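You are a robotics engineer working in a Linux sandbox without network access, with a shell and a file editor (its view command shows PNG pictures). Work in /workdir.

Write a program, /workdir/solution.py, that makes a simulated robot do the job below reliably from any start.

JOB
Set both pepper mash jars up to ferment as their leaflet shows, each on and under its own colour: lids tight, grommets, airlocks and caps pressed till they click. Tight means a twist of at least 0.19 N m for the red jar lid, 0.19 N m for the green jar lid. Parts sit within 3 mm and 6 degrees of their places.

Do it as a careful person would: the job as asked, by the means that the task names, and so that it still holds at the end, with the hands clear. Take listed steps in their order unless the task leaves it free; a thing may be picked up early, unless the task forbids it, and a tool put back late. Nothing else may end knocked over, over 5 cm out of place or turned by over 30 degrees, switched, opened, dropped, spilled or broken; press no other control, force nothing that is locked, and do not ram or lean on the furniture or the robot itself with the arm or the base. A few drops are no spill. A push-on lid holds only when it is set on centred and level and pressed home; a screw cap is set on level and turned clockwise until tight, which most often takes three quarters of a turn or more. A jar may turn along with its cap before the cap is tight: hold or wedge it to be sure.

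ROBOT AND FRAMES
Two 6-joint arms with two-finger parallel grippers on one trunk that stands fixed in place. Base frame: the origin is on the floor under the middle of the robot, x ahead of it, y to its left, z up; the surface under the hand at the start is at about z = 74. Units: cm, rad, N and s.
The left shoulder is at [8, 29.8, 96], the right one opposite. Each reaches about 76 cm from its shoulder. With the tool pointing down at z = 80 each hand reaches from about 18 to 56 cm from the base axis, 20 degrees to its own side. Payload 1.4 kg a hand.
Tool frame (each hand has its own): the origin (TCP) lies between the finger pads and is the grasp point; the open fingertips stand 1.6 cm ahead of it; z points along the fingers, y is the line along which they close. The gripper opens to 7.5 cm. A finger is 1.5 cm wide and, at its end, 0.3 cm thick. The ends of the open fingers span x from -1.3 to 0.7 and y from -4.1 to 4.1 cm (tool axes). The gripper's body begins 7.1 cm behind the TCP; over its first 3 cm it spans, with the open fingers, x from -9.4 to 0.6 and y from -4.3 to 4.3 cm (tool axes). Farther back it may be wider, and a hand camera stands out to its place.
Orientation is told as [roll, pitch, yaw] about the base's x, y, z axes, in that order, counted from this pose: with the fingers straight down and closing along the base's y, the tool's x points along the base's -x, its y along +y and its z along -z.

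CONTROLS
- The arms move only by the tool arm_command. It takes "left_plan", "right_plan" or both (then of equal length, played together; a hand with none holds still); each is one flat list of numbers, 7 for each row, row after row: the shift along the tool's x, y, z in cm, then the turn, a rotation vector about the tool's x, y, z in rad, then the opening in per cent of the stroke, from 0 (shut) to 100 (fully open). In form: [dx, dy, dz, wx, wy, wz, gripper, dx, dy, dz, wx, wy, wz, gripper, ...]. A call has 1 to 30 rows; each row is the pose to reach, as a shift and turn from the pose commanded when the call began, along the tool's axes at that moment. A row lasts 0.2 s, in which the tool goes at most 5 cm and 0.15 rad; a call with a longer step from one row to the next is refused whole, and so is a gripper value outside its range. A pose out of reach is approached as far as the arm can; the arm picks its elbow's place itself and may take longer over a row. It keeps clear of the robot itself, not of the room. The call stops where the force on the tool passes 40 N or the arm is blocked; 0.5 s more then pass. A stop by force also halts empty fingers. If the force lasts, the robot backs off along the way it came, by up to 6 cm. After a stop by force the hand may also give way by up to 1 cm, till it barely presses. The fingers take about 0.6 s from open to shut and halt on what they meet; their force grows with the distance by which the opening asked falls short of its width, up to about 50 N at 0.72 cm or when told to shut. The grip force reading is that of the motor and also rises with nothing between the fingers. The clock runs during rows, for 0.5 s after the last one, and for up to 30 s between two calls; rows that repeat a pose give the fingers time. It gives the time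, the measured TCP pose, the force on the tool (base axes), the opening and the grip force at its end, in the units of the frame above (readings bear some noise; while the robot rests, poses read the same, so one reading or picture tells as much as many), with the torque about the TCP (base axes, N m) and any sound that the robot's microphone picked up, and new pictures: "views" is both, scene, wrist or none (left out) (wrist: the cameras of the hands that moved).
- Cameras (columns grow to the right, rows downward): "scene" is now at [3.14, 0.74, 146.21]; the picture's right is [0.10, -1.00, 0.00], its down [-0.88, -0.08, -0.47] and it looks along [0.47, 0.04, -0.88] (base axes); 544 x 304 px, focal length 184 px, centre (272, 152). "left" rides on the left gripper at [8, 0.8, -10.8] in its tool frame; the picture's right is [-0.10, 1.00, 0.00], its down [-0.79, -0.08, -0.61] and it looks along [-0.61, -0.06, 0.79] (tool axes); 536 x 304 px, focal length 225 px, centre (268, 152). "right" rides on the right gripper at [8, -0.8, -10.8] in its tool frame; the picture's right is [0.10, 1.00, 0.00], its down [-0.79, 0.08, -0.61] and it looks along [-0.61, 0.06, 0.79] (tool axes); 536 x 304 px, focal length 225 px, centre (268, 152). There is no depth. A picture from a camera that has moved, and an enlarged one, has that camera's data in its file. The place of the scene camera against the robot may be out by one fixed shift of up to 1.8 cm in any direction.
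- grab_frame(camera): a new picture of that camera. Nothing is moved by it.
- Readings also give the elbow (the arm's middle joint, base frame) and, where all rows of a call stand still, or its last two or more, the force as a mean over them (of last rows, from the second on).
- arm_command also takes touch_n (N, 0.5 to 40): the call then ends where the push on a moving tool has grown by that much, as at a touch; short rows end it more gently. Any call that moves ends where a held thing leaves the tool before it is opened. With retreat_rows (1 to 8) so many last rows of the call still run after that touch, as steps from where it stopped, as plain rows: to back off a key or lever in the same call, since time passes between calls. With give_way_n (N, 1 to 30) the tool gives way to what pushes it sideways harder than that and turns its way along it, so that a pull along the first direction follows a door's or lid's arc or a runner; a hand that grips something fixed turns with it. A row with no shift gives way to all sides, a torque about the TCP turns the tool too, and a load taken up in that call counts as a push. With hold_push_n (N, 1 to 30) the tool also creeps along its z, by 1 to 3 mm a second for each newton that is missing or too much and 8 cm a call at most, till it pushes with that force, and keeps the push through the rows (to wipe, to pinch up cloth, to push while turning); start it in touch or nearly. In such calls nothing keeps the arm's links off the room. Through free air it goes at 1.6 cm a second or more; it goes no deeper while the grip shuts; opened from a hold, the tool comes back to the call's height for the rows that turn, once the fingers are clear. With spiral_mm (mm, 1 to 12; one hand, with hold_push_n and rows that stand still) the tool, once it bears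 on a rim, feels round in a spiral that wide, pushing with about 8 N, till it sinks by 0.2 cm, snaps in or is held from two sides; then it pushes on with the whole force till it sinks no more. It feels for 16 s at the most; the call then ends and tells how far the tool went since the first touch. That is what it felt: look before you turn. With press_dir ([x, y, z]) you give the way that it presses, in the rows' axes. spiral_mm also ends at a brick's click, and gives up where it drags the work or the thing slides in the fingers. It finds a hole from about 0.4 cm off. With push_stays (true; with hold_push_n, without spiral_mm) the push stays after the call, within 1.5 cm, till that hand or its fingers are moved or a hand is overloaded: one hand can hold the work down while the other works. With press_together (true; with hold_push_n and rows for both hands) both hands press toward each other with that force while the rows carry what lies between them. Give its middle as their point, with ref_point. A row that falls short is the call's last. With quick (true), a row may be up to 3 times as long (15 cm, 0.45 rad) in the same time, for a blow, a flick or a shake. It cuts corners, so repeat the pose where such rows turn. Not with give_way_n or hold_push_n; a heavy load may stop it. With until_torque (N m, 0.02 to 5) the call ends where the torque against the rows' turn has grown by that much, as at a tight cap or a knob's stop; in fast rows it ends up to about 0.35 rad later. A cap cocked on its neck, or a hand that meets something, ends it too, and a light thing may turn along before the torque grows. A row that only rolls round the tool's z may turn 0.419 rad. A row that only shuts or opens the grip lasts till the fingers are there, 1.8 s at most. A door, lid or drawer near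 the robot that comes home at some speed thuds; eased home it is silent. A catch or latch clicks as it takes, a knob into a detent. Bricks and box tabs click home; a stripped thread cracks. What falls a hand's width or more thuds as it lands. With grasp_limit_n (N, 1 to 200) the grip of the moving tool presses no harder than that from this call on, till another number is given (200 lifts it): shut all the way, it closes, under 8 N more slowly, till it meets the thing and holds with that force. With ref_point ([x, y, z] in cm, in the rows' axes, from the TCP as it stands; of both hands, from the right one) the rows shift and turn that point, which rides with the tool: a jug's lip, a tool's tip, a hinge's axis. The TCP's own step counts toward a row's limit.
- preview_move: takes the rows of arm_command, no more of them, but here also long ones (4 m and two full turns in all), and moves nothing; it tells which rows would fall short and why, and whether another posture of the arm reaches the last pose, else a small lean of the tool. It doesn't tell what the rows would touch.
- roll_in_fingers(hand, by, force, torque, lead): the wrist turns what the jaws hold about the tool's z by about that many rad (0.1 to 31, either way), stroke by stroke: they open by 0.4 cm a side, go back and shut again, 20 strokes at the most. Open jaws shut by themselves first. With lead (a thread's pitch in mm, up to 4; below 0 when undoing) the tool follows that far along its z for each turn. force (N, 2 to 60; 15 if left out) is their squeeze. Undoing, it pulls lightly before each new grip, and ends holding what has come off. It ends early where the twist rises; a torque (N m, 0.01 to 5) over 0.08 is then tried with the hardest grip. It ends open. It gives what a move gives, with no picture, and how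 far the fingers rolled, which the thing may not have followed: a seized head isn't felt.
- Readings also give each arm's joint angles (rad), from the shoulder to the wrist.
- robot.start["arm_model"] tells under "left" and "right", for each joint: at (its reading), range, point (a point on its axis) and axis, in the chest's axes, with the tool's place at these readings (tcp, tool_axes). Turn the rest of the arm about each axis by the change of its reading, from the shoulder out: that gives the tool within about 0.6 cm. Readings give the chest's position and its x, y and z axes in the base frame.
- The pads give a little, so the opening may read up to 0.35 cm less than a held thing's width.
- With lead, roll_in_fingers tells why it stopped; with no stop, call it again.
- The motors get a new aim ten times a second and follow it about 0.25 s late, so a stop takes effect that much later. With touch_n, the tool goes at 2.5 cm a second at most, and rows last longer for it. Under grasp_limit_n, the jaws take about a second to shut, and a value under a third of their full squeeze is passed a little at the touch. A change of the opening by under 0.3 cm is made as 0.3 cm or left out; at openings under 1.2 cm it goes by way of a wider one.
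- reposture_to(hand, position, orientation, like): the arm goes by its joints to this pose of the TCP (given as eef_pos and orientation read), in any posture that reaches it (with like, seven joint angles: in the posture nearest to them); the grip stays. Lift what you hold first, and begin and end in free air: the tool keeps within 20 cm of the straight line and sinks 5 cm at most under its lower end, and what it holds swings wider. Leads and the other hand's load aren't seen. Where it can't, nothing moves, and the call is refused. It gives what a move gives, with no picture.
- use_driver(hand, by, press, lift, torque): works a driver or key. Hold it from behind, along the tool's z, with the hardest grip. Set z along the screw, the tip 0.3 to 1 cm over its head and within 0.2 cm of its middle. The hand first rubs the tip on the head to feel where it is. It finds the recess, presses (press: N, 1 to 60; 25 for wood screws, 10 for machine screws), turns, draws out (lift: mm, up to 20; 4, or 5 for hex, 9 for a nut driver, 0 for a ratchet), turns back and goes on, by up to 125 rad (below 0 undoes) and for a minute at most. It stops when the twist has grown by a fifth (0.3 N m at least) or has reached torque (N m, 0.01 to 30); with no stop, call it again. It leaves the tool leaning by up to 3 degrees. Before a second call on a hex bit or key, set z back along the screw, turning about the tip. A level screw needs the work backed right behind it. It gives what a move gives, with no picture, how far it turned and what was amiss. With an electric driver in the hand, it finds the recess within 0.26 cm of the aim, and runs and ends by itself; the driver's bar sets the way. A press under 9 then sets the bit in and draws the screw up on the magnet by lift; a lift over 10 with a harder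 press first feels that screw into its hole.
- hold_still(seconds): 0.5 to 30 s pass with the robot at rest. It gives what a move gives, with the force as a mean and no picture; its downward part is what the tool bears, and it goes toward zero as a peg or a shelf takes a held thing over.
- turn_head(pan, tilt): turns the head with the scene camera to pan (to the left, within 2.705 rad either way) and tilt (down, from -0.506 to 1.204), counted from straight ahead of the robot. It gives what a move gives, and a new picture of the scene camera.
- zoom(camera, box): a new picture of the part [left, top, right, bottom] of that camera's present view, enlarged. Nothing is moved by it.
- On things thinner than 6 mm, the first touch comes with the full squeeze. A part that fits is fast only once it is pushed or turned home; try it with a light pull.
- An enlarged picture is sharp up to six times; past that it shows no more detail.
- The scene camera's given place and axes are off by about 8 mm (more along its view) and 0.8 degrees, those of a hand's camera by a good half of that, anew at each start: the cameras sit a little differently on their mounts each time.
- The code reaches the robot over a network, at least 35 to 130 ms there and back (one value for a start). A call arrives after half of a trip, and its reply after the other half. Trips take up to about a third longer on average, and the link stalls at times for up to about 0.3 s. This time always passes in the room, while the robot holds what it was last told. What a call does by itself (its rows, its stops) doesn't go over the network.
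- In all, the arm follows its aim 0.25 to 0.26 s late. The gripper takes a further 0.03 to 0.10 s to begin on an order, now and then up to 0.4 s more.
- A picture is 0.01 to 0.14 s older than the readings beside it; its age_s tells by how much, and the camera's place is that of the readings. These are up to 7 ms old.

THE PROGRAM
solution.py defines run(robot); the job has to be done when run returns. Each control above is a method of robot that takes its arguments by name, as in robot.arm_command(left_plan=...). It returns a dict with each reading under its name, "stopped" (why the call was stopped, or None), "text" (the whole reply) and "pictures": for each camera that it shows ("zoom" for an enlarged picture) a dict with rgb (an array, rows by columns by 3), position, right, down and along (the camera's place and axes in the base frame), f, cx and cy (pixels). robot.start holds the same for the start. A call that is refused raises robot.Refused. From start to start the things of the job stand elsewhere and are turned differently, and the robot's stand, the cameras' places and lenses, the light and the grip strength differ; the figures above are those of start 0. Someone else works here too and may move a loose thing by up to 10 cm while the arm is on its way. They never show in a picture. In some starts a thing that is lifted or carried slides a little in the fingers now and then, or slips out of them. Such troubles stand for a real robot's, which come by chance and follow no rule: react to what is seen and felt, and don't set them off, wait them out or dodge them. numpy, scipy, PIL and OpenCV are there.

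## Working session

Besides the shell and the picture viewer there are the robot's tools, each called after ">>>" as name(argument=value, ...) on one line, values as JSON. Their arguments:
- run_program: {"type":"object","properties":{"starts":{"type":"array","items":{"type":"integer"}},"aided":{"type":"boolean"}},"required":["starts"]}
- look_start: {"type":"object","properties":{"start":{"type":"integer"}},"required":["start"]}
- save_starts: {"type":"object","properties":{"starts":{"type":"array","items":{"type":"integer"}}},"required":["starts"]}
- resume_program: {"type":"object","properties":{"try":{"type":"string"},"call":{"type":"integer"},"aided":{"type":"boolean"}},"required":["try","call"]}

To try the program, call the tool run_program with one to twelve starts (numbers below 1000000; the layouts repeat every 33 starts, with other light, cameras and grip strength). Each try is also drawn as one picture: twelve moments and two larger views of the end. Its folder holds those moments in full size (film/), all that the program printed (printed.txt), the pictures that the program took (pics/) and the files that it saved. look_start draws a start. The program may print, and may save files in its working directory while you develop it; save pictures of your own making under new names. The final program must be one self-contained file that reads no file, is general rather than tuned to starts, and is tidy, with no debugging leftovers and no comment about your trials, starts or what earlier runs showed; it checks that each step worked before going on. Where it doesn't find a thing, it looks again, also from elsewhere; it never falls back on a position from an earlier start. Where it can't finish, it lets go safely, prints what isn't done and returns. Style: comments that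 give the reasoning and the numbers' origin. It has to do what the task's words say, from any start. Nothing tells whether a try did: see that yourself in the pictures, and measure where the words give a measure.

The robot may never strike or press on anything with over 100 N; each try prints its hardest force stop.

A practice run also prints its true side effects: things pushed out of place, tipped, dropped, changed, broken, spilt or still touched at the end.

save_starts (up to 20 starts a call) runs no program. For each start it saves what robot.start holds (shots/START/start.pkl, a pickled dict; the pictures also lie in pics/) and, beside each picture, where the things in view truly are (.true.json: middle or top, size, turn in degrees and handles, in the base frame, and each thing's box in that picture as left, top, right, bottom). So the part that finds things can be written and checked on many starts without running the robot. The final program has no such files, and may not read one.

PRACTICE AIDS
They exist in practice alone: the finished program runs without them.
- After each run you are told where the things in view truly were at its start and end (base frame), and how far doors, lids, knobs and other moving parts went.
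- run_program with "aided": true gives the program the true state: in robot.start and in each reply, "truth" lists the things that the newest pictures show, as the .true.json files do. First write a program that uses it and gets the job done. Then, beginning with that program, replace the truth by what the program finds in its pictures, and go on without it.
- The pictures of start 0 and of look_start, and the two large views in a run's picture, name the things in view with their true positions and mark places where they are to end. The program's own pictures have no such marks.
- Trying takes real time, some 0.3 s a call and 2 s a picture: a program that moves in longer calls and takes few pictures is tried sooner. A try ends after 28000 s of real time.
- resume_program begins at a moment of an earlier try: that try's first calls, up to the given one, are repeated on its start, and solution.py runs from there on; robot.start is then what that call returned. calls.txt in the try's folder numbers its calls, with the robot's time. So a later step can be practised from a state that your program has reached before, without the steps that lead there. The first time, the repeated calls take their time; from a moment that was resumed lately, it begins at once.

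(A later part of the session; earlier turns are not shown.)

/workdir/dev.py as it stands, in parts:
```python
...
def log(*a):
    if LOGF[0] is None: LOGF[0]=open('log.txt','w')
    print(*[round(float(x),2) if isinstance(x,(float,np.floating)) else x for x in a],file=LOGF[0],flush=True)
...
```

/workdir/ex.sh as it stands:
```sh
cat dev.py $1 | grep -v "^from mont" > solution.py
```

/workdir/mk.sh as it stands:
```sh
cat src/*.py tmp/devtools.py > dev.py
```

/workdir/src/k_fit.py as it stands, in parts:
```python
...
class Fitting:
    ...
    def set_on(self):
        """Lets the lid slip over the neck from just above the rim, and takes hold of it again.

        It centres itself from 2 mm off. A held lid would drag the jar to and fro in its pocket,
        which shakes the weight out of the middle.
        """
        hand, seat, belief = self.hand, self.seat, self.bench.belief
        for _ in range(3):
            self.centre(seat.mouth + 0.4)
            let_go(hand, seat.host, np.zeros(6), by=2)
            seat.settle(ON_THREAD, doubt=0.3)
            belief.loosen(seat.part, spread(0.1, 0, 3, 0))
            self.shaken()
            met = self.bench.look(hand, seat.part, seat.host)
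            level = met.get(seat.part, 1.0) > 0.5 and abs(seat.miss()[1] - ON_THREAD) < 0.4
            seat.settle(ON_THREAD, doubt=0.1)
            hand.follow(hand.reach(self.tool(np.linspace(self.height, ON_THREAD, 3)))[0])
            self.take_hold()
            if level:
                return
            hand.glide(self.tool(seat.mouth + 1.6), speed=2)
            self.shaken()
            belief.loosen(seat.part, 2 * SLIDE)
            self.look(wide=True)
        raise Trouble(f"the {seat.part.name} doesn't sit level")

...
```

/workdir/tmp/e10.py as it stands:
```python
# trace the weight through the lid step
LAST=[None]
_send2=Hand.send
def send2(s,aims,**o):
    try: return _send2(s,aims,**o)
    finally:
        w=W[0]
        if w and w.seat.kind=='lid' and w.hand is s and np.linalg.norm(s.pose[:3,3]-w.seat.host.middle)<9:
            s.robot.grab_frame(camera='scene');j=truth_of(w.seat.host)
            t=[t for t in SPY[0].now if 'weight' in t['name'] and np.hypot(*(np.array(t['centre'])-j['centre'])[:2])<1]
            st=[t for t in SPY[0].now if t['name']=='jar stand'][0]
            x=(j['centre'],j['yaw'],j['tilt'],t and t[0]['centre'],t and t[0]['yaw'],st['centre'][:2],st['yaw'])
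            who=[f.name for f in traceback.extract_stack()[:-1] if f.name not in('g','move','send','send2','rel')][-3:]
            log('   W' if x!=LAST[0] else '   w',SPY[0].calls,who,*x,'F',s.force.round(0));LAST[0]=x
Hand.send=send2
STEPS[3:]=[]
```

```bash
cd /workdir && sed -i 's/self.centre(seat.mouth + 0.4)/self.centre(seat.mouth + 0.5)/' src/k_fit.py && sh mk.sh && cat tmp/e9.py tmp/e10.py > tmp/e_.py; sh ex.sh tmp/e_.py
```

```text
(no output)
```

>>> run_program(starts=[22,24,20], aided=true)

```text
start 22: the program ran to its end; ended at 608 s after 762 calls; force stops 0; side effects: none; picture: runs/040_start22/film.png
truly, at the start (base frame, cm): jar stand middle [58.5, 6.6, 75.6], turned -102.0 degrees; red mash jar middle [67.9, 35.8, 78.6], turned -72.0 degrees; glass weight middle [46.8, 28.5, 75.1], turned -14.0 degrees; white airlock bell middle [43.1, 14.4, 75.5], turned 167.0 degrees; green mash jar middle [36.8, -5.0, 78.6], turned -172.0 degrees; glass weight middle [54.6, -11.5, 75.1], turned -51.0 degrees; white airlock bell middle [52.4, -20.3, 75.5], turned 119.0 degrees; red jar lid middle [35.4, 10.5, 74.9], turned -141.0 degrees; red grommet middle [45.5, 8.1, 74.8], turned -129.0 degrees; red airlock middle [39.9, 20.5, 75.7], turned -162.0 degrees; red airlock cap middle [37.8, 31.8, 74.8], turned -71.0 degrees; green jar lid middle [42.9, -13.4, 74.9], turned -86.0 degrees; green grommet middle [36.5, 2.6, 74.8], turned 23.0 degrees; green airlock middle [45.8, -1.4, 75.7], turned -75.0 degrees; green airlock cap middle [43.3, -23.6, 74.8], turned -117.0 degrees; airlock rack middle [59.0, 33.5, 75.2], turned -90.0 degrees
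truly, at the end (base frame, cm): jar stand middle [58.5, 6.6, 75.6], turned -102.0 degrees; red mash jar middle [60.3, 12.2, 79.8], turned -104.0 degrees; glass weight middle [60.4, 12.0, 82.1], turned -30.0 degrees; white airlock bell middle [43.1, 14.4, 75.5], turned 167.0 degrees; green mash jar middle [57.9, 0.8, 79.8], turned -105.0 degrees; glass weight middle [58.1, 0.8, 82.1], turned -54.0 degrees; white airlock bell middle [52.4, -20.3, 75.5], turned 119.0 degrees; red jar lid middle [60.3, 12.2, 83.9], turned 90.0 degrees; red grommet middle [45.5, 8.1, 74.8], turned -129.0 degrees; red airlock middle [39.9, 20.5, 75.7], turned -162.0 degrees; red airlock cap middle [37.8, 31.8, 74.8], turned -71.0 degrees; green jar lid middle [57.9, 0.8, 84.0], turned -121.0 degrees; green grommet middle [36.5, 2.6, 74.8], turned 23.0 degrees; green airlock middle [45.8, -1.4, 75.7], turned -75.0 degrees; green airlock cap middle [43.3, -23.6, 74.8], turned -117.0 degrees

start 24: the program ran to its end; ended at 668 s after 790 calls; force stops 0; side effects: none; picture: runs/040_start24/film.png
truly, at the start (base frame, cm): jar stand middle [55.5, 17.6, 75.6], turned -5.0 degrees; red mash jar middle [37.6, 14.0, 78.6], turned -27.0 degrees; glass weight middle [79.5, 42.8, 75.1], turned 25.0 degrees; white airlock bell middle [35.0, 24.9, 75.5], turned 154.0 degrees; green mash jar middle [41.5, -7.3, 78.6], turned -180.0 degrees; glass weight middle [54.2, 4.7, 75.1], turned -17.0 degrees; white airlock bell middle [42.9, 5.2, 75.5], turned 86.0 degrees; red jar lid middle [58.3, 29.8, 74.9], turned 90.0 degrees; red grommet middle [39.6, 27.0, 74.8], turned -42.0 degrees; red airlock middle [49.1, 42.1, 75.7], turned 165.0 degrees; red airlock cap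 middle [39.8, 47.3, 74.8], turned -39.0 degrees; green jar lid middle [57.0, -3.8, 74.9], turned 75.0 degrees; green grommet middle [38.2, 4.9, 74.8], turned -70.0 degrees; green airlock middle [67.6, -5.8, 75.7], turned 91.0 degrees; green airlock cap middle [40.9, -15.2, 74.8], turned -123.0 degrees; airlock rack middle [59.0, 43.5, 75.2], turned -90.0 degrees
truly, at the end (base frame, cm): jar stand middle [55.5, 17.5, 75.6], turned -5.0 degrees; red mash jar middle [49.8, 18.7, 79.8], turned -8.0 degrees; glass weight middle [61.3, 17.6, 82.1], turned -29.0 degrees; white airlock bell middle [35.0, 24.9, 75.5], turned 154.0 degrees; green mash jar middle [61.4, 17.6, 79.8], turned 172.0 degrees; glass weight middle [49.8, 18.7, 82.1], turned -7.0 degrees; white airlock bell middle [42.9, 5.2, 75.5], turned 86.0 degrees; red jar lid middle [49.8, 18.7, 83.9], turned -49.0 degrees; red grommet middle [39.6, 27.0, 74.8], turned -42.0 degrees; red airlock middle [49.1, 42.1, 75.7], turned 165.0 degrees; red airlock cap middle [39.8, 47.3, 74.8], turned -39.0 degrees; green jar lid middle [61.4, 17.6, 83.9], turned -28.0 degrees; green grommet middle [38.2, 4.9, 74.8], turned -70.0 degrees; green airlock middle [67.6, -5.8, 75.7], turned 91.0 degrees; green airlock cap middle [40.9, -15.2, 74.8], turned -123.0 degrees

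start 20: the program ran to its end; ended at 750 s after 833 calls; force stops 0; side effects: none; picture: runs/040_start20/film.png
truly, at the start (base frame, cm): jar stand middle [58.2, 7.8, 75.6], turned -99.0 degrees; red mash jar middle [48.6, 29.7, 78.6], turned -45.0 degrees; glass weight middle [43.2, -3.2, 75.1], turned 146.0 degrees; white airlock bell middle [35.0, 31.7, 75.5], turned 161.0 degrees; green mash jar middle [74.0, -25.4, 78.6], turned 177.0 degrees; glass weight middle [49.9, -16.6, 75.1], turned 102.0 degrees; white airlock bell middle [65.6, -26.6, 75.5], turned -106.0 degrees; red jar lid middle [42.0, 5.6, 74.9], turned -71.0 degrees; red grommet middle [45.2, 12.7, 74.8], turned 143.0 degrees; red airlock middle [54.7, 40.1, 75.7], turned -78.0 degrees; red airlock cap middle [37.8, 13.4, 74.8], turned -21.0 degrees; green jar lid middle [50.4, -25.2, 74.9], turned -9.0 degrees; green grommet middle [38.1, -10.3, 74.8], turned 9.0 degrees; green airlock middle [56.7, -14.3, 75.7], turned -116.0 degrees; green airlock cap middle [36.5, -17.8, 74.8], turned -64.0 degrees; airlock rack middle [59.0, 33.5, 75.2], turned -90.0 degrees
truly, at the end (base frame, cm): jar stand middle [58.2, 7.8, 75.6], turned -100.0 degrees; red mash jar middle [59.8, 13.4, 79.8], turned -102.0 degrees; glass weight middle [59.8, 13.4, 82.1], turned 176.0 degrees; white airlock bell middle [35.0, 31.7, 75.5], turned 161.0 degrees; green mash jar middle [57.9, 2.0, 79.8], turned 168.0 degrees; glass weight middle [58.1, 1.9, 82.1], turned 108.0 degrees; white airlock bell middle [65.6, -26.6, 75.5], turned -106.0 degrees; red jar lid middle [59.8, 13.4, 83.9], turned 164.0 degrees; red grommet middle [45.2, 12.7, 74.8], turned 143.0 degrees; red airlock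 middle [54.7, 40.1, 75.7], turned -78.0 degrees; red airlock cap middle [37.8, 13.4, 74.8], turned -21.0 degrees; green jar lid middle [57.9, 2.0, 83.9], turned -118.0 degrees; green grommet middle [38.1, -10.3, 74.8], turned 9.0 degrees; green airlock middle [56.7, -14.3, 75.7], turned -116.0 degrees; green airlock cap middle [36.5, -17.8, 74.8], turned -64.0 degrees
```

```bash
cd /workdir; cat > tmp/wk.py <<'EOF'
import sys,glob,re,numpy as np
for d in sorted(glob.glob(f'runs/{sys.argv[1]}_start*')):
    print(d);last=None
    for l in open(d+'/log.txt'):
        if l.startswith('== ') and 'lid' in l: print(l.strip());last=None
        if 'TROUBLE' in l or 'drawn' in l or 'lid held' in l or 'CRASH' in l: print(l.rstrip()[:150])
        m=re.match(r"\s+[Ww] (\d+) (\[.*?\]) (\[.*?\]) (\S+) (\S+) (\[.*?\]) (\S+) (\[.*?\]) (\S+) F (.*)",l)
        if m and m[6]!='[]':
            j,w=np.array(eval(m[3])),np.array(eval(m[6]));o=np.rint(10*(w-j)[:2])
            if last is None or (np.abs(w-last)>.05).any(): print('   ',m[1],m[2],'jar',j[:2],m[4],'w',w[:2],o,'stand',m[8],m[9],m[10])
            last=w
EOF
python3 tmp/wk.py 040
```

```text
runs/040_start20
== red lid t335 call 299
    319 ['bring', 'travel', 'follow'] jar [59.7 13.5] -100.0 w [59.7 13.5] [0. 0.] stand [58.2, 7.8] -99.0 [-10.   4.  -2.]
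  lid held t374 est [-0.01  0.07] z 9.51 tilt 0.3 | true [0.  0.1] z 9.50 tilt 1/0 yaw -13 -100 #83 met -1.00 -1.00
    343 ['close_on', 'close_on', 'grip'] jar [59.7 13.5] -100.0 w [59.6 13.5] [-1.  0.] stand [58.2, 7.8] -99.0 [-8.  3. -0.]
    347 ['fit_part', 'screw', 'follow'] jar [59.7 13.5] -100.0 w [59.6 13.5] [-1.  0.] stand [58.2, 7.8] -99.0 [ 7. -3.  8.]
    355 ['fit_part', 'screw', 'follow'] jar [59.7 13.5] -100.0 w [59.7 13.5] [0. 0.] stand [58.2, 7.8] -99.0 [ 6. -4.  8.]
    375 ['let_go', 'let_go', 'grip'] jar [59.7 13.5] -100.0 w [59.7 13.5] [0. 0.] stand [58.2, 7.8] -99.0 [ 4. -1.  0.]
    381 ['close_on', 'close_on', 'grip'] jar [59.7 13.5] -100.0 w [59.7 13.5] [0. 0.] stand [58.2, 7.8] -99.0 [-1.  1.  1.]
    385 ['fit_part', 'screw', 'follow'] jar [59.7 13.5] -100.0 w [59.7 13.5] [0. 0.] stand [58.2, 7.8] -99.0 [ 6. -4.  8.]
    391 ['fit_part', 'screw', 'follow'] jar [59.7 13.5] -101.0 w [59.7 13.5] [0. 0.] stand [58.2, 7.8] -99.0 [ 3. -2.  9.]
    393 ['fit_part', 'screw', 'follow'] jar [59.7 13.5] -101.0 w [59.7 13.5] [0. 0.] stand [58.2, 7.8] -99.0 [ 0. -1.  7.]
    409 ['screw', 'release', 'follow'] jar [59.8 13.5] -101.0 w [59.8 13.5] [0. 0.] stand [58.2, 7.8] -99.0 [-9.  2.  1.]
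    411 ['let_go', 'let_go', 'grip'] jar [59.8 13.5] -101.0 w [59.7 13.5] [-1.  0.] stand [58.2, 7.8] -99.0 [ 1. -1.  0.]
    427 ['fit_part', 'screw', 'follow'] jar [59.8 13.5] -101.0 w [59.7 13.4] [-1. -1.] stand [58.2, 7.8] -99.0 [ 2. -2.  8.]
    431 ['fit_part', 'screw', 'follow'] jar [59.8 13.5] -101.0 w [59.8 13.4] [ 0. -1.] stand [58.2, 7.8] -99.0 [ 2. -2. 11.]
    447 ['let_go', 'let_go', 'grip'] jar [59.8 13.5] -101.0 w [59.8 13.4] [ 0. -1.] stand [58.2, 7.8] -99.0 [-2. -0.  0.]
    461 ['fit_part', 'screw', 'follow'] jar [59.8 13.4] -101.0 w [59.8 13.4] [0. 0.] stand [58.2, 7.8] -99.0 [ 4. -3.  9.]
    463 ['fit_part', 'screw', 'follow'] jar [59.8 13.4] -101.0 w [59.8 13.4] [0. 0.] stand [58.2, 7.8] -99.0 [ 4. -3.  8.]
    467 ['fit_part', 'screw', 'follow'] jar [59.8 13.4] -101.0 w [59.8 13.4] [0. 0.] stand [58.2, 7.8] -99.0 [ 3. -2.  8.]
    481 ['screw', 'release', 'follow'] jar [59.8 13.4] -101.0 w [59.8 13.4] [0. 0.] stand [58.2, 7.8] -99.0 [-8.  2.  0.]
    489 ['close_on', 'close_on', 'grip'] jar [59.8 13.5] -101.0 w [59.7 13.4] [-1. -1.] stand [58.2, 7.8] -99.0 [-6.  5.  1.]
    491 ['close_on', 'close_on', 'grip'] jar [59.8 13.5] -101.0 w [59.8 13.4] [ 0. -1.] stand [58.2, 7.8] -99.0 [-6.  4.  1.]
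    493 ['fit_part', 'screw', 'follow'] jar [59.8 13.4] -102.0 w [59.8 13.4] [0. 0.] stand [58.2, 7.8] -99.0 [ 5. -3.  8.]
    515 ['fit_part', 'screw', 'follow'] jar [59.8 13.4] -102.0 w [59.7 13.4] [-1.  0.] stand [58.2, 7.8] -99.0 [-7.  0.  7.]
    517 ['screw', 'release', 'follow'] jar [59.8 13.4] -102.0 w [59.7 13.4] [-1.  0.] stand [58.2, 7.8] -99.0 [ 8. -2.  1.]
    519 ['let_go', 'let_go', 'grip'] jar [59.8 13.4] -102.0 w [59.7 13.4] [-1.  0.] stand [58.2, 7.8] -99.0 [ 1. -1.  0.]
    529 ['fit_part', 'screw', 'follow'] jar [59.8 13.4] -102.0 w [59.7 13.4] [-1.  0.] stand [58.2, 7.8] -99.0 [ 8. -4.  7.]
    531 ['fit_part', 'screw', 'follow'] jar [59.8 13.4] -102.0 w [59.7 13.4] [-1.  0.] stand [58.2, 7.8] -99.0 [ 1. -2.  8.]
    551 ['fit_part', 'release', 'follow'] jar [59.8 13.4] -102.0 w [59.8 13.4] [0. 0.] stand [58.2, 7.8] -99.0 [-7.  2.  0.]
    553 ['let_go', 'let_go', 'grip'] jar [59.8 13.4] -102.0 w [59.7 13.4] [-1.  0.] stand [58.2, 7.8] -99.0 [ 1. -1. -0.]
== green lid t531 call 557
    579 ['bring', 'travel', 'follow'] jar [57.8  1.9] 170.0 w [58.   1.8] [ 2. -1.] stand [58.2, 7.8] -99.0 [4. 1. 0.]
  lid held t572 est [-0.02 -0.02] z 9.64 tilt 0.2 | true [-0.1  0.1] z 9.70 tilt 0/0 yaw 60 170 #97 met -1.00 -1.00
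    601 ['close_on', 'close_on', 'grip'] jar [57.8  1.9] 171.0 w [58.   1.8] [ 2. -1.] stand [58.2, 7.8] -99.0 [-2. -2.  0.]
    603 ['fit_part', 'screw', 'follow'] jar [57.7  1.9] 170.0 w [57.9  1.8] [ 2. -1.] stand [58.2, 7.8] -99.0 [2. 1. 6.]
    607 ['fit_part', 'screw', 'follow'] jar [57.8  1.9] 170.0 w [57.9  1.8] [ 1. -1.] stand [58.2, 7.8] -99.0 [5. 1. 9.]
    609 ['fit_part', 'screw', 'follow'] jar [57.8  1.9] 170.0 w [58.   1.8] [ 2. -1.] stand [58.2, 7.8] -99.0 [ 2. -1.  8.]
    619 ['fit_part', 'screw', 'follow'] jar [57.8  1.9] 170.0 w [58.   1.8] [ 2. -1.] stand [58.2, 7.8] -99.0 [-5. -5.  8.]
    621 ['fit_part', 'screw', 'follow'] jar [57.8  1.9] 170.0 w [58.   1.8] [ 2. -1.] stand [58.2, 7.8] -99.0 [ 2. -2.  9.]
    625 ['screw', 'release', 'follow'] jar [57.8  1.9] 170.0 w [58.   1.8] [ 2. -1.] stand [58.2, 7.8] -99.0 [7. 5. 1.]
    627 ['let_go', 'let_go', 'grip'] jar [57.8  2. ] 170.0 w [58.   1.8] [ 2. -2.] stand [58.2, 7.8] -99.0 [3. 2. 0.]
    681 ['fit_part', 'screw', 'follow'] jar [57.8  2. ] 169.0 w [58.   1.9] [ 2. -1.] stand [58.2, 7.8] -99.0 [-8. -6.  9.]
    683 ['fit_part', 'screw', 'follow'] jar [57.8  2. ] 169.0 w [58.   1.8] [ 2. -2.] stand [58.2, 7.8] -99.0 [-2. -3.  8.]
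    687 ['fit_part', 'screw', 'follow'] jar [57.8  2. ] 169.0 w [58.   1.8] [ 2. -2.] stand [58.2, 7.8] -99.0 [-7. -8.  8.]
    689 ['screw', 'release', 'follow'] jar [57.8  2. ] 169.0 w [58.   1.9] [ 2. -1.] stand [58.2, 7.8] -99.0 [4. 2. 1.]
    691 ['let_go', 'let_go', 'grip'] jar [57.8  2. ] 169.0 w [58.   1.8] [ 2. -2.] stand [58.2, 7.8] -99.0 [ 0. -1.  0.]
    713 ['fit_part', 'screw', 'follow'] jar [57.8  2. ] 169.0 w [58.   1.9] [ 2. -1.] stand [58.2, 7.8] -99.0 [-7. -5.  9.]
    715 ['fit_part', 'screw', 'follow'] jar [57.8  2. ] 169.0 w [58.   1.8] [ 2. -2.] stand [58.2, 7.8] -99.0 [-2. -2. 10.]
    717 ['fit_part', 'screw', 'follow'] jar [57.8  2. ] 169.0 w [58.   1.9] [ 2. -1.] stand [58.2, 7.8] -99.0 [-6. -7.  8.]
    729 ['close_on', 'close_on', 'grip'] jar [57.8  2. ] 168.0 w [58.   1.9] [ 2. -1.] stand [58.2, 7.8] -99.0 [-6. -2. -1.]
    731 ['close_on', 'close_on', 'grip'] jar [57.8  2. ] 168.0 w [58.   1.9] [ 2. -1.] stand [58.2, 7.8] -99.0 [-5. -2.  1.]
    745 ['fit_part', 'screw', 'follow'] jar [57.9  2. ] 168.0 w [58.   1.8] [ 1. -2.] stand [58.2, 7.8] -99.0 [-3. -2.  8.]
    747 ['fit_part', 'screw', 'follow'] jar [57.9  2. ] 168.0 w [58.   1.9] [ 1. -1.] stand [58.2, 7.8] -99.0 [-6. -5.  8.]
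    775 ['fit_part', 'screw', 'follow'] jar [57.9  2. ] 168.0 w [58.   1.8] [ 1. -2.] stand [58.2, 7.8] -99.0 [-5. -4.  8.]
    777 ['fit_part', 'screw', 'follow'] jar [57.9  2. ] 168.0 w [58.   1.9] [ 1. -1.] stand [58.2, 7.8] -99.0 [-4. -5.  8.]
    781 ['fit_part', 'screw', 'follow'] jar [57.9  2. ] 168.0 w [58.1  1.9] [ 2. -1.] stand [58.2, 7.8] -99.0 [-7. -7.  8.]
    783 ['fit_part', 'screw', 'follow'] jar [57.9  2. ] 168.0 w [58.1  1.9] [ 2. -1.] stand [58.2, 7.8] -99.0 [-8. -7.  8.]
    785 ['screw', 'release', 'follow'] jar [57.9  2. ] 168.0 w [58.1  1.9] [ 2. -1.] stand [58.2, 7.8] -99.0 [-4. -2.  2.]
    787 ['let_go', 'let_go', 'grip'] jar [57.9  2. ] 168.0 w [58.1  1.9] [ 2. -1.] stand [58.2, 7.8] -99.0 [2. 2. 1.]
    821 ['fit_part', 'release', 'follow'] jar [57.9  2. ] 168.0 w [58.1  1.9] [ 2. -1.] stand [58.2, 7.8] -100.0 [-7. -6.  1.]
    823 ['let_go', 'let_go', 'grip'] jar [57.9  2. ] 168.0 w [58.1  1.9] [ 2. -1.] stand [58.2, 7.8] -100.0 [-2. -2.  1.]
runs/040_start22
== red lid t228 call 214
    238 ['bring', 'travel', 'follow'] jar [60.2 12.2] -101.0 w [60.2 12.1] [ 0. -1.] stand [58.4, 6.7] -102.0 [ 6. -3.  0.]
  lid held t264 est [-0.02 -0.07] z 9.75 tilt 0.2 | true [0.1 0. ] z 9.70 tilt 1/0 yaw -87 -101 #62 met -1.00 -1.00
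    254 ['close_on', 'close_on', 'grip'] jar [60.2 12.2] -101.0 w [60.2 12.1] [ 0. -1.] stand [58.4, 6.7] -102.0 [-0.  0.  1.]
    258 ['fit_part', 'screw', 'follow'] jar [60.2 12.2] -101.0 w [60.2 12.1] [ 0. -1.] stand [58.4, 6.7] -102.0 [ 3. -2.  6.]
    260 ['fit_part', 'screw', 'follow'] jar [60.2 12.2] -101.0 w [60.3 12.1] [ 1. -1.] stand [58.4, 6.7] -102.0 [ 6. -5.  8.]
    264 ['fit_part', 'screw', 'follow'] jar [60.3 12.2] -101.0 w [60.3 12.1] [ 0. -1.] stand [58.4, 6.7] -102.0 [ 3. -2.  8.]
    266 ['fit_part', 'screw', 'follow'] jar [60.3 12.2] -102.0 w [60.3 12.1] [ 0. -1.] stand [58.4, 6.7] -102.0 [ 0. -0.  7.]
    270 ['fit_part', 'screw', 'follow'] jar [60.3 12.2] -102.0 w [60.3 12.1] [ 0. -1.] stand [58.4, 6.7] -102.0 [-3. -1. 10.]
    274 ['fit_part', 'screw', 'follow'] jar [60.3 12.2] -102.0 w [60.3 12.1] [ 0. -1.] stand [58.4, 6.7] -102.0 [-8.  1.  9.]
    276 ['fit_part', 'screw', 'follow'] jar [60.3 12.2] -102.0 w [60.3 12.1] [ 0. -1.] stand [58.4, 6.7] -102.0 [-10.   1.   9.]
    284 ['let_go', 'let_go', 'grip'] jar [60.2 12.2] -102.0 w [60.3 12.1] [ 1. -1.] stand [58.4, 6.6] -102.0 [-0. -0.  0.]
    290 ['close_on', 'close_on', 'grip'] jar [60.3 12.2] -102.0 w [60.3 12.1] [ 0. -1.] stand [58.4, 6.6] -102.0 [-4.  2. -1.]
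    314 ['fit_part', 'screw', 'follow'] jar [60.3 12.2] -102.0 w [60.4 12.1] [ 1. -1.] stand [58.4, 6.6] -102.0 [-0.  0.  9.]
    318 ['let_go', 'let_go', 'grip'] jar [60.2 12.2] -102.0 w [60.3 12.1] [ 1. -1.] stand [58.4, 6.6] -102.0 [ 2. -1.  0.]
    324 ['close_on', 'close_on', 'grip'] jar [60.3 12.2] -102.0 w [60.4 12.1] [ 1. -1.] stand [58.4, 6.6] -102.0 [-1.  1.  1.]
    352 ['let_go', 'let_go', 'grip'] jar [60.2 12.2] -102.0 w [60.3 12.1] [ 1. -1.] stand [58.4, 6.6] -102.0 [-1. -0. -1.]
    358 ['close_on', 'close_on', 'grip'] jar [60.2 12.2] -102.0 w [60.4 12. ] [ 2. -2.] stand [58.4, 6.6] -102.0 [-7.  4.  0.]
    362 ['fit_part', 'screw', 'follow'] jar [60.3 12.2] -102.0 w [60.4 12.1] [ 1. -1.] stand [58.4, 6.6] -102.0 [ 0. -1.  8.]
    370 ['fit_part', 'screw', 'follow'] jar [60.3 12.2] -102.0 w [60.4 12. ] [ 1. -2.] stand [58.4, 6.6] -102.0 [ 3. -2. 10.]
    376 ['fit_part', 'screw', 'follow'] jar [60.3 12.2] -102.0 w [60.4 12.1] [ 1. -1.] stand [58.4, 6.6] -102.0 [-6.  2.  8.]
    378 ['fit_part', 'screw', 'follow'] jar [60.3 12.2] -102.0 w [60.4 12. ] [ 1. -2.] stand [58.4, 6.6] -102.0 [-8.  1.  9.]
    386 ['let_go', 'let_go', 'grip'] jar [60.3 12.2] -102.0 w [60.4 12. ] [ 1. -2.] stand [58.4, 6.6] -102.0 [ 0.  0. -1.]
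    392 ['close_on', 'close_on', 'grip'] jar [60.3 12.1] -102.0 w [60.4 12. ] [ 1. -1.] stand [58.4, 6.6] -102.0 [-6.  4.  1.]
    402 ['fit_part', 'screw', 'follow'] jar [60.3 12.1] -102.0 w [60.5 12. ] [ 2. -1.] stand [58.4, 6.6] -102.0 [ 2. -2.  9.]
    406 ['fit_part', 'screw', 'follow'] jar [60.3 12.1] -102.0 w [60.4 12. ] [ 1. -1.] stand [58.4, 6.6] -102.0 [-5.  1.  8.]
    412 ['fit_part', 'screw', 'follow'] jar [60.3 12.1] -102.0 w [60.5 12. ] [ 2. -1.] stand [58.4, 6.6] -102.0 [-10.   2.   9.]
    420 ['let_go', 'let_go', 'grip'] jar [60.3 12.1] -102.0 w [60.4 12. ] [ 1. -1.] stand [58.4, 6.6] -102.0 [ 1. -0.  0.]
    436 ['fit_part', 'screw', 'follow'] jar [60.3 12.1] -102.0 w [60.5 12. ] [ 2. -1.] stand [58.4, 6.6] -102.0 [ 0. -2.  8.]
    440 ['fit_part', 'screw', 'follow'] jar [60.3 12.1] -102.0 w [60.4 12. ] [ 1. -1.] stand [58.4, 6.6] -102.0 [ 3. -1.  9.]
    446 ['fit_part', 'screw', 'follow'] jar [60.3 12.1] -102.0 w [60.5 12. ] [ 2. -1.] stand [58.4, 6.6] -102.0 [-10.   1.   9.]
    454 ['let_go', 'let_go', 'grip'] jar [60.3 12.1] -102.0 w [60.4 12. ] [ 1. -1.] stand [58.4, 6.6] -102.0 [-1.  0.  0.]
    460 ['close_on', 'close_on', 'grip'] jar [60.3 12.1] -102.0 w [60.4 12. ] [ 1. -1.] stand [58.4, 6.6] -102.0 [2. 0. 2.]
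    464 ['fit_part', 'screw', 'follow'] jar [60.3 12.1] -102.0 w [60.4 12. ] [ 1. -1.] stand [58.4, 6.6] -102.0 [ 5. -3.  9.]
    470 ['fit_part', 'screw', 'follow'] jar [60.3 12.2] -104.0 w [60.4 12.1] [ 1. -1.] stand [58.4, 6.6] -102.0 [-0. -2.  9.]
    480 ['fit_part', 'screw', 'follow'] jar [60.2 12.2] -105.0 w [60.4 12. ] [ 2. -2.] stand [58.4, 6.6] -102.0 [-5. -0. 11.]
    482 ['fit_part', 'release', 'follow'] jar [60.2 12.2] -105.0 w [60.4 12.1] [ 2. -1.] stand [58.4, 6.6] -102.0 [-3.  0.  0.]
    484 ['let_go', 'let_go', 'grip'] jar [60.2 12.2] -104.0 w [60.4 12.1] [ 2. -1.] stand [58.4, 6.6] -102.0 [-1. -0. -1.]
== green lid t418 call 488
    506 ['bring', 'travel', 'follow'] jar [57.9  0.8] -102.0 w [57.9  0.8] [0. 0.] stand [58.4, 6.6] -102.0 [-11.   6.  -1.]
  lid held t450 est [-0.03  0.02] z 9.32 tilt 1.2 | true [0. 0.] z 9.20 tilt 1/0 yaw -43 -102 #78 met -1.00 -1.00
    532 ['close_on', 'close_on', 'grip'] jar [57.9  0.8] -102.0 w [57.9  0.8] [0. 0.] stand [58.5, 6.6] -102.0 [-5.  3. -1.]
    542 ['fit_part', 'screw', 'follow'] jar [58.   0.8] -102.0 w [58.   0.7] [ 0. -1.] stand [58.5, 6.6] -102.0 [-6.  1.  7.]
    552 ['let_go', 'let_go', 'grip'] jar [57.9  0.8] -102.0 w [57.9  0.7] [ 0. -1.] stand [58.5, 6.6] -102.0 [ 3. -1. -0.]
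    558 ['close_on', 'close_on', 'grip'] jar [57.9  0.8] -102.0 w [57.9  0.7] [ 0. -1.] stand [58.5, 6.6] -102.0 [0. 0. 2.]
    562 ['fit_part', 'screw', 'follow'] jar [57.9  0.8] -102.0 w [58.   0.7] [ 1. -1.] stand [58.5, 6.6] -102.0 [ 6. -4.  8.]
    564 ['fit_part', 'screw', 'follow'] jar [57.9  0.8] -102.0 w [58.   0.7] [ 1. -1.] stand [58.5, 6.6] -102.0 [ 2. -3.  8.]
    578 ['let_go', 'let_go', 'grip'] jar [57.9  0.9] -102.0 w [57.7  0.9] [-2.  0.] stand [58.5, 6.6] -102.0 [-4.  2. -1.]
    590 ['fit_part', 'screw', 'follow'] jar [58.   0.9] -103.0 w [57.7  0.9] [-3.  0.] stand [58.5, 6.6] -102.0 [ 0. -1.  9.]
    600 ['fit_part', 'screw', 'follow'] jar [58.   0.9] -102.0 w [57.8  0.9] [-2.  0.] stand [58.5, 6.6] -102.0 [-9.  4.  8.]
    604 ['let_go', 'let_go', 'grip'] jar [57.9  0.9] -102.0 w [57.7  0.9] [-2.  0.] stand [58.5, 6.6] -102.0 [ 4. -2.  0.]
    610 ['close_on', 'close_on', 'grip'] jar [57.9  0.8] -102.0 w [57.7  0.9] [-2.  1.] stand [58.5, 6.6] -102.0 [-5.  4.  0.]
    616 ['fit_part', 'screw', 'follow'] jar [58.   0.8] -102.0 w [57.8  0.9] [-2.  1.] stand [58.5, 6.6] -102.0 [ 4. -3.  8.]
    624 ['fit_part', 'screw', 'follow'] jar [58.   0.8] -102.0 w [57.8  0.8] [-2.  0.] stand [58.5, 6.6] -102.0 [-9.  4.  9.]
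    630 ['let_go', 'let_go', 'grip'] jar [58.   0.8] -102.0 w [57.8  0.8] [-2.  0.] stand [58.5, 6.6] -102.0 [-0.  0. -0.]
    636 ['close_on', 'close_on', 'grip'] jar [58.   0.7] -102.0 w [57.8  0.8] [-2.  1.] stand [58.5, 6.6] -102.0 [ 4. -2.  2.]
    640 ['fit_part', 'screw', 'follow'] jar [58.   0.8] -102.0 w [57.8  0.8] [-2.  0.] stand [58.5, 6.6] -102.0 [-2. -1.  7.]
    642 ['fit_part', 'screw', 'follow'] jar [58.   0.8] -102.0 w [57.8  0.8] [-2.  0.] stand [58.5, 6.6] -102.0 [ 6. -5.  8.]
    648 ['fit_part', 'screw', 'follow'] jar [58.   0.7] -102.0 w [57.8  0.8] [-2.  1.] stand [58.5, 6.6] -102.0 [-1.  0. 10.]
    650 ['fit_part', 'screw', 'follow'] jar [58.   0.7] -102.0 w [57.8  0.8] [-2.  1.] stand [58.5, 6.6] -102.0 [ 1. -1.  9.]
    652 ['fit_part', 'screw', 'follow'] jar [58.   0.7] -102.0 w [57.8  0.8] [-2.  1.] stand [58.5, 6.6] -102.0 [-7.  3.  9.]
    654 ['screw', 'release', 'follow'] jar [58.   0.7] -102.0 w [57.8  0.8] [-2.  1.] stand [58.5, 6.6] -102.0 [-4.  1.  0.]
    656 ['let_go', 'let_go', 'grip'] jar [58.   0.7] -102.0 w [57.8  0.8] [-2.  1.] stand [58.5, 6.6] -102.0 [-0.  0. -1.]
    662 ['close_on', 'close_on', 'grip'] jar [58.   0.7] -102.0 w [57.8  0.8] [-2.  1.] stand [58.5, 6.6] -102.0 [-6.  5.  1.]
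    674 ['fit_part', 'screw', 'follow'] jar [58.   0.7] -102.0 w [57.9  0.7] [-1.  0.] stand [58.5, 6.6] -102.0 [-4.  2.  9.]
    682 ['let_go', 'let_go', 'grip'] jar [58.2  0.9] -102.0 w [58.3  1.1] [1. 2.] stand [58.5, 6.6] -102.0 [-1.  0.  1.]
    686 ['fit_part', 'screw', 'follow'] jar [57.8  0.8] -103.0 w [57.8  0.8] [0. 0.] stand [58.5, 6.6] -102.0 [-3.  4. -0.]
    688 ['close_on', 'close_on', 'grip'] jar [57.8  0.8] -103.0 w [57.8  0.7] [ 0. -1.] stand [58.5, 6.6] -102.0 [ 5. -3.  3.]
    694 ['fit_part', 'screw', 'follow'] jar [57.9  0.8] -104.0 w [57.9  0.7] [ 0. -1.] stand [58.5, 6.6] -102.0 [ 3. -1.  9.]
    704 ['fit_part', 'screw', 'follow'] jar [57.9  0.8] -104.0 w [57.9  0.7] [ 0. -1.] stand [58.5, 6.6] -102.0 [-8.  3. 10.]
    706 ['screw', 'release', 'follow'] jar [57.9  0.8] -104.0 w [57.9  0.7] [ 0. -1.] stand [58.5, 6.6] -102.0 [-9.  4.  1.]
    708 ['let_go', 'let_go', 'grip'] jar [57.9  0.8] -104.0 w [57.9  0.7] [ 0. -1.] stand [58.5, 6.6] -102.0 [ 0. -0.  0.]
    714 ['close_on', 'close_on', 'grip'] jar [57.9  0.8] -104.0 w [57.8  0.7] [-1. -1.] stand [58.5, 6.6] -102.0 [-0.  1.  1.]
    718 ['fit_part', 'screw', 'follow'] jar [57.9  0.8] -104.0 w [57.9  0.7] [ 0. -1.] stand [58.5, 6.6] -102.0 [ 3. -3.  9.]
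    734 ['let_go', 'let_go', 'grip'] jar [57.9  0.8] -104.0 w [58.1  0.8] [2. 0.] stand [58.5, 6.6] -102.0 [-2.  2. -0.]
    740 ['close_on', 'close_on', 'grip'] jar [57.9  0.8] -104.0 w [58.1  0.8] [2. 0.] stand [58.5, 6.6] -102.0 [ 3. -1.  2.]
    746 ['fit_part', 'screw', 'follow'] jar [57.9  0.8] -105.0 w [58.1  0.8] [2. 0.] stand [58.5, 6.6] -102.0 [ 2. -4.  8.]
    748 ['fit_part', 'release', 'follow'] jar [57.9  0.8] -105.0 w [58.1  0.8] [2. 0.] stand [58.5, 6.6] -102.0 [-8.  6.  1.]
    750 ['let_go', 'let_go', 'grip'] jar [57.9  0.8] -105.0 w [58.1  0.8] [2. 0.] stand [58.5, 6.6] -102.0 [-2.  2.  1.]
runs/040_start24
   drawn [71.8  43.05 75.07] {'name': 'glass weight', 'centre': [71.5, 43.2, 75.1], 'size': [3.8, 3.8, 2.3], 'yaw': 27.0, 'tilt': 0, 'foot_top_z': [74
== red lid t263 call 229
    249 ['bring', 'travel', 'follow'] jar [49.7 18.7] -5.0 w [49.7 18.8] [0. 1.] stand [55.5, 17.6] -5.0 [-0.  0.  2.]
  lid held t296 est [-0.05  0.07] z 9.62 tilt 0.0 | true [0.  0.1] z 9.60 tilt 1/0 yaw 133 -5 #74 met -1.00 -1.00
    305 ['fit_part', 'screw', 'follow'] jar [49.7 18.7] -6.0 w [49.7 18.8] [0. 1.] stand [55.5, 17.6] -5.0 [-3.  0.  7.]
    309 ['let_go', 'let_go', 'grip'] jar [49.7 18.7] -6.0 w [49.7 18.8] [0. 1.] stand [55.5, 17.6] -5.0 [ 3. -1.  0.]
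    317 ['close_on', 'close_on', 'grip'] jar [49.7 18.8] -5.0 w [49.7 18.8] [0. 0.] stand [55.5, 17.6] -5.0 [-4.  1.  0.]
    321 ['fit_part', 'screw', 'follow'] jar [49.7 18.8] -6.0 w [49.7 18.8] [0. 0.] stand [55.5, 17.6] -5.0 [ 6. -2.  8.]
    331 ['fit_part', 'screw', 'follow'] jar [49.7 18.7] -6.0 w [49.7 18.8] [0. 1.] stand [55.5, 17.6] -5.0 [-5.  2.  8.]
    333 ['fit_part', 'screw', 'follow'] jar [49.7 18.8] -6.0 w [49.7 18.8] [0. 0.] stand [55.5, 17.6] -5.0 [-2. -0.  7.]
    337 ['fit_part', 'screw', 'follow'] jar [49.7 18.7] -6.0 w [49.7 18.8] [0. 1.] stand [55.5, 17.6] -5.0 [-3.  1.  8.]
    339 ['fit_part', 'screw', 'follow'] jar [49.7 18.7] -6.0 w [49.7 18.8] [0. 1.] stand [55.5, 17.6] -5.0 [-4.  0.  8.]
    341 ['fit_part', 'screw', 'follow'] jar [49.7 18.7] -6.0 w [49.7 18.8] [0. 1.] stand [55.5, 17.6] -5.0 [-4. -0.  8.]
    343 ['fit_part', 'screw', 'follow'] jar [49.7 18.7] -6.0 w [49.7 18.8] [0. 1.] stand [55.5, 17.6] -5.0 [-4.  1.  9.]
    345 ['fit_part', 'screw', 'follow'] jar [49.7 18.7] -7.0 w [49.7 18.7] [0. 0.] stand [55.5, 17.6] -5.0 [-4.  0.  8.]
    349 ['let_go', 'let_go', 'grip'] jar [49.8 18.7] -7.0 w [49.7 18.7] [-1.  0.] stand [55.5, 17.6] -5.0 [3. 0. 2.]
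    361 ['fit_part', 'screw', 'follow'] jar [49.8 18.7] -7.0 w [49.8 18.7] [0. 0.] stand [55.5, 17.6] -5.0 [ 3. -1.  8.]
    363 ['fit_part', 'screw', 'follow'] jar [49.8 18.7] -7.0 w [49.7 18.7] [-1.  0.] stand [55.5, 17.6] -5.0 [ 4. -1.  8.]
    365 ['fit_part', 'screw', 'follow'] jar [49.8 18.7] -7.0 w [49.8 18.7] [0. 0.] stand [55.5, 17.6] -5.0 [ 2. -1.  7.]
    367 ['fit_part', 'screw', 'follow'] jar [49.8 18.7] -7.0 w [49.7 18.7] [-1.  0.] stand [55.5, 17.6] -5.0 [ 3. -2.  9.]
    369 ['fit_part', 'screw', 'follow'] jar [49.8 18.7] -7.0 w [49.8 18.7] [0. 0.] stand [55.5, 17.6] -5.0 [-2. -0. 11.]
    379 ['fit_part', 'screw', 'follow'] jar [49.8 18.7] -7.0 w [49.7 18.7] [-1.  0.] stand [55.5, 17.6] -5.0 [-6.  1.  7.]
    381 ['fit_part', 'screw', 'follow'] jar [49.8 18.7] -7.0 w [49.8 18.7] [0. 0.] stand [55.5, 17.6] -5.0 [-7.  1.  6.]
    387 ['screw', 'release', 'follow'] jar [49.8 18.7] -7.0 w [49.8 18.7] [0. 0.] stand [55.5, 17.6] -5.0 [-8.  0. -0.]
    389 ['let_go', 'let_go', 'grip'] jar [49.8 18.7] -7.0 w [49.8 18.7] [0. 0.] stand [55.5, 17.6] -5.0 [ 1. -0. -0.]
    397 ['close_on', 'close_on', 'grip'] jar [49.8 18.7] -7.0 w [49.8 18.7] [0. 0.] stand [55.5, 17.6] -5.0 [-0. -0.  2.]
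    399 ['fit_part', 'screw', 'follow'] jar [49.8 18.7] -7.0 w [49.8 18.7] [0. 0.] stand [55.5, 17.6] -5.0 [-1. -1.  9.]
    435 ['close_on', 'close_on', 'grip'] jar [49.8 18.7] -8.0 w [49.8 18.7] [0. 0.] stand [55.5, 17.6] -5.0 [ 2. -2.  1.]
    439 ['fit_part', 'screw', 'follow'] jar [49.8 18.7] -8.0 w [49.8 18.7] [0. 0.] stand [55.5, 17.6] -5.0 [ 6. -2.  8.]
    457 ['fit_part', 'screw', 'follow'] jar [49.8 18.7] -8.0 w [49.8 18.7] [0. 0.] stand [55.5, 17.5] -5.0 [-5.  1.  9.]
    459 ['fit_part', 'screw', 'follow'] jar [49.8 18.7] -8.0 w [49.8 18.7] [0. 0.] stand [55.5, 17.5] -5.0 [-6.  0.  8.]
    461 ['fit_part', 'screw', 'follow'] jar [49.8 18.7] -8.0 w [49.8 18.7] [0. 0.] stand [55.5, 17.5] -5.0 [-6.  1.  8.]
    463 ['fit_part', 'screw', 'follow'] jar [49.8 18.7] -8.0 w [49.8 18.7] [0. 0.] stand [55.5, 17.5] -5.0 [-6. -0.  8.]
    467 ['fit_part', 'screw', 'follow'] jar [49.8 18.7] -8.0 w [49.8 18.7] [0. 0.] stand [55.5, 17.5] -5.0 [-4.  0.  8.]
    469 ['fit_part', 'screw', 'follow'] jar [49.8 18.7] -8.0 w [49.8 18.7] [0. 0.] stand [55.5, 17.5] -5.0 [-4. -0.  8.]
== green lid t454 call 497
    516 ['bring', 'travel', 'follow'] jar [61.3 17.7] 175.0 w [61.2 17.7] [-1.  0.] stand [55.5, 17.5] -5.0 [ 2. -1. -0.]
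  lid held t499 est [-0.08  0.01] z 9.68 tilt 0.3 | true [-0.1  0. ] z 9.70 tilt 0/0 yaw 148 175 #92 met -1.00 -1.00
    592 ['close_on', 'close_on', 'grip'] jar [61.3 17.7] 174.0 w [61.2 17.7] [-1.  0.] stand [55.5, 17.5] -5.0 [-8.  4. -0.]
    594 ['fit_part', 'screw', 'follow'] jar [61.3 17.7] 174.0 w [61.2 17.7] [-1.  0.] stand [55.5, 17.5] -5.0 [ 6. -3.  8.]
    604 ['fit_part', 'screw', 'follow'] jar [61.3 17.7] 174.0 w [61.3 17.7] [0. 0.] stand [55.5, 17.5] -5.0 [-0. -1. 10.]
    606 ['fit_part', 'screw', 'follow'] jar [61.3 17.7] 174.0 w [61.2 17.7] [-1.  0.] stand [55.5, 17.5] -5.0 [-6.  0.  8.]
    608 ['fit_part', 'screw', 'follow'] jar [61.3 17.7] 174.0 w [61.3 17.7] [0. 0.] stand [55.5, 17.5] -5.0 [-5.  1.  9.]
    624 ['close_on', 'close_on', 'grip'] jar [61.3 17.7] 174.0 w [61.2 17.7] [-1.  0.] stand [55.5, 17.5] -5.0 [-7.  2.  0.]
    628 ['fit_part', 'screw', 'follow'] jar [61.3 17.7] 173.0 w [61.2 17.7] [-1.  0.] stand [55.5, 17.5] -5.0 [ 9. -4.  7.]
    630 ['fit_part', 'screw', 'follow'] jar [61.3 17.7] 173.0 w [61.3 17.7] [0. 0.] stand [55.5, 17.5] -5.0 [ 7. -2.  7.]
    632 ['fit_part', 'screw', 'follow'] jar [61.3 17.6] 173.0 w [61.3 17.7] [0. 1.] stand [55.5, 17.5] -5.0 [ 3. -1.  8.]
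    634 ['fit_part', 'screw', 'follow'] jar [61.3 17.7] 173.0 w [61.3 17.7] [0. 0.] stand [55.5, 17.5] -5.0 [ 4. -1.  8.]
    636 ['fit_part', 'screw', 'follow'] jar [61.3 17.6] 173.0 w [61.2 17.7] [-1.  1.] stand [55.5, 17.5] -5.0 [ 5. -2.  8.]
    638 ['fit_part', 'screw', 'follow'] jar [61.3 17.6] 173.0 w [61.3 17.7] [0. 1.] stand [55.5, 17.5] -5.0 [-1. -0.  8.]
    642 ['fit_part', 'screw', 'follow'] jar [61.3 17.6] 173.0 w [61.2 17.7] [-1.  1.] stand [55.5, 17.5] -5.0 [-5.  1.  8.]
    644 ['fit_part', 'screw', 'follow'] jar [61.3 17.6] 173.0 w [61.3 17.7] [0. 1.] stand [55.5, 17.5] -5.0 [-7.  1.  8.]
    660 ['close_on', 'close_on', 'grip'] jar [61.3 17.6] 173.0 w [61.3 17.7] [0. 1.] stand [55.5, 17.5] -5.0 [-7.  3.  1.]
    662 ['fit_part', 'screw', 'follow'] jar [61.3 17.6] 173.0 w [61.3 17.7] [0. 1.] stand [55.5, 17.5] -5.0 [ 5. -3.  8.]
    672 ['fit_part', 'screw', 'follow'] jar [61.4 17.6] 172.0 w [61.3 17.6] [-1.  0.] stand [55.5, 17.5] -5.0 [-4.  0.  7.]
    684 ['screw', 'release', 'follow'] jar [61.4 17.6] 172.0 w [61.3 17.6] [-1.  0.] stand [55.5, 17.5] -5.0 [-9.  0. -2.]
    686 ['let_go', 'let_go', 'grip'] jar [61.3 17.6] 173.0 w [61.3 17.6] [0. 0.] stand [55.5, 17.5] -5.0 [-1. -1.  0.]
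    692 ['close_on', 'close_on', 'grip'] jar [61.3 17.6] 173.0 w [61.3 17.6] [0. 0.] stand [55.5, 17.5] -5.0 [-8.  4.  0.]
    696 ['fit_part', 'screw', 'follow'] jar [61.4 17.6] 172.0 w [61.3 17.6] [-1.  0.] stand [55.5, 17.5] -5.0 [ 6. -3.  8.]
    716 ['fit_part', 'screw', 'follow'] jar [61.3 17.6] 172.0 w [61.3 17.6] [0. 0.] stand [55.5, 17.5] -5.0 [-5. -0.  9.]
    720 ['let_go', 'let_go', 'grip'] jar [61.4 17.6] 172.0 w [61.3 17.6] [-1.  0.] stand [55.5, 17.5] -5.0 [ 0. -0.  1.]
    754 ['let_go', 'let_go', 'grip'] jar [61.3 17.6] 172.0 w [61.2 17.6] [-1.  0.] stand [55.5, 17.5] -5.0 [-5.  0. -0.]
    760 ['close_on', 'close_on', 'grip'] jar [61.4 17.6] 172.0 w [61.3 17.6] [-1.  0.] stand [55.5, 17.5] -5.0 [-1.  0.  1.]
    764 ['fit_part', 'screw', 'follow'] jar [61.3 17.6] 172.0 w [61.3 17.6] [0. 0.] stand [55.5, 17.5] -5.0 [ 6. -3.  9.]
```

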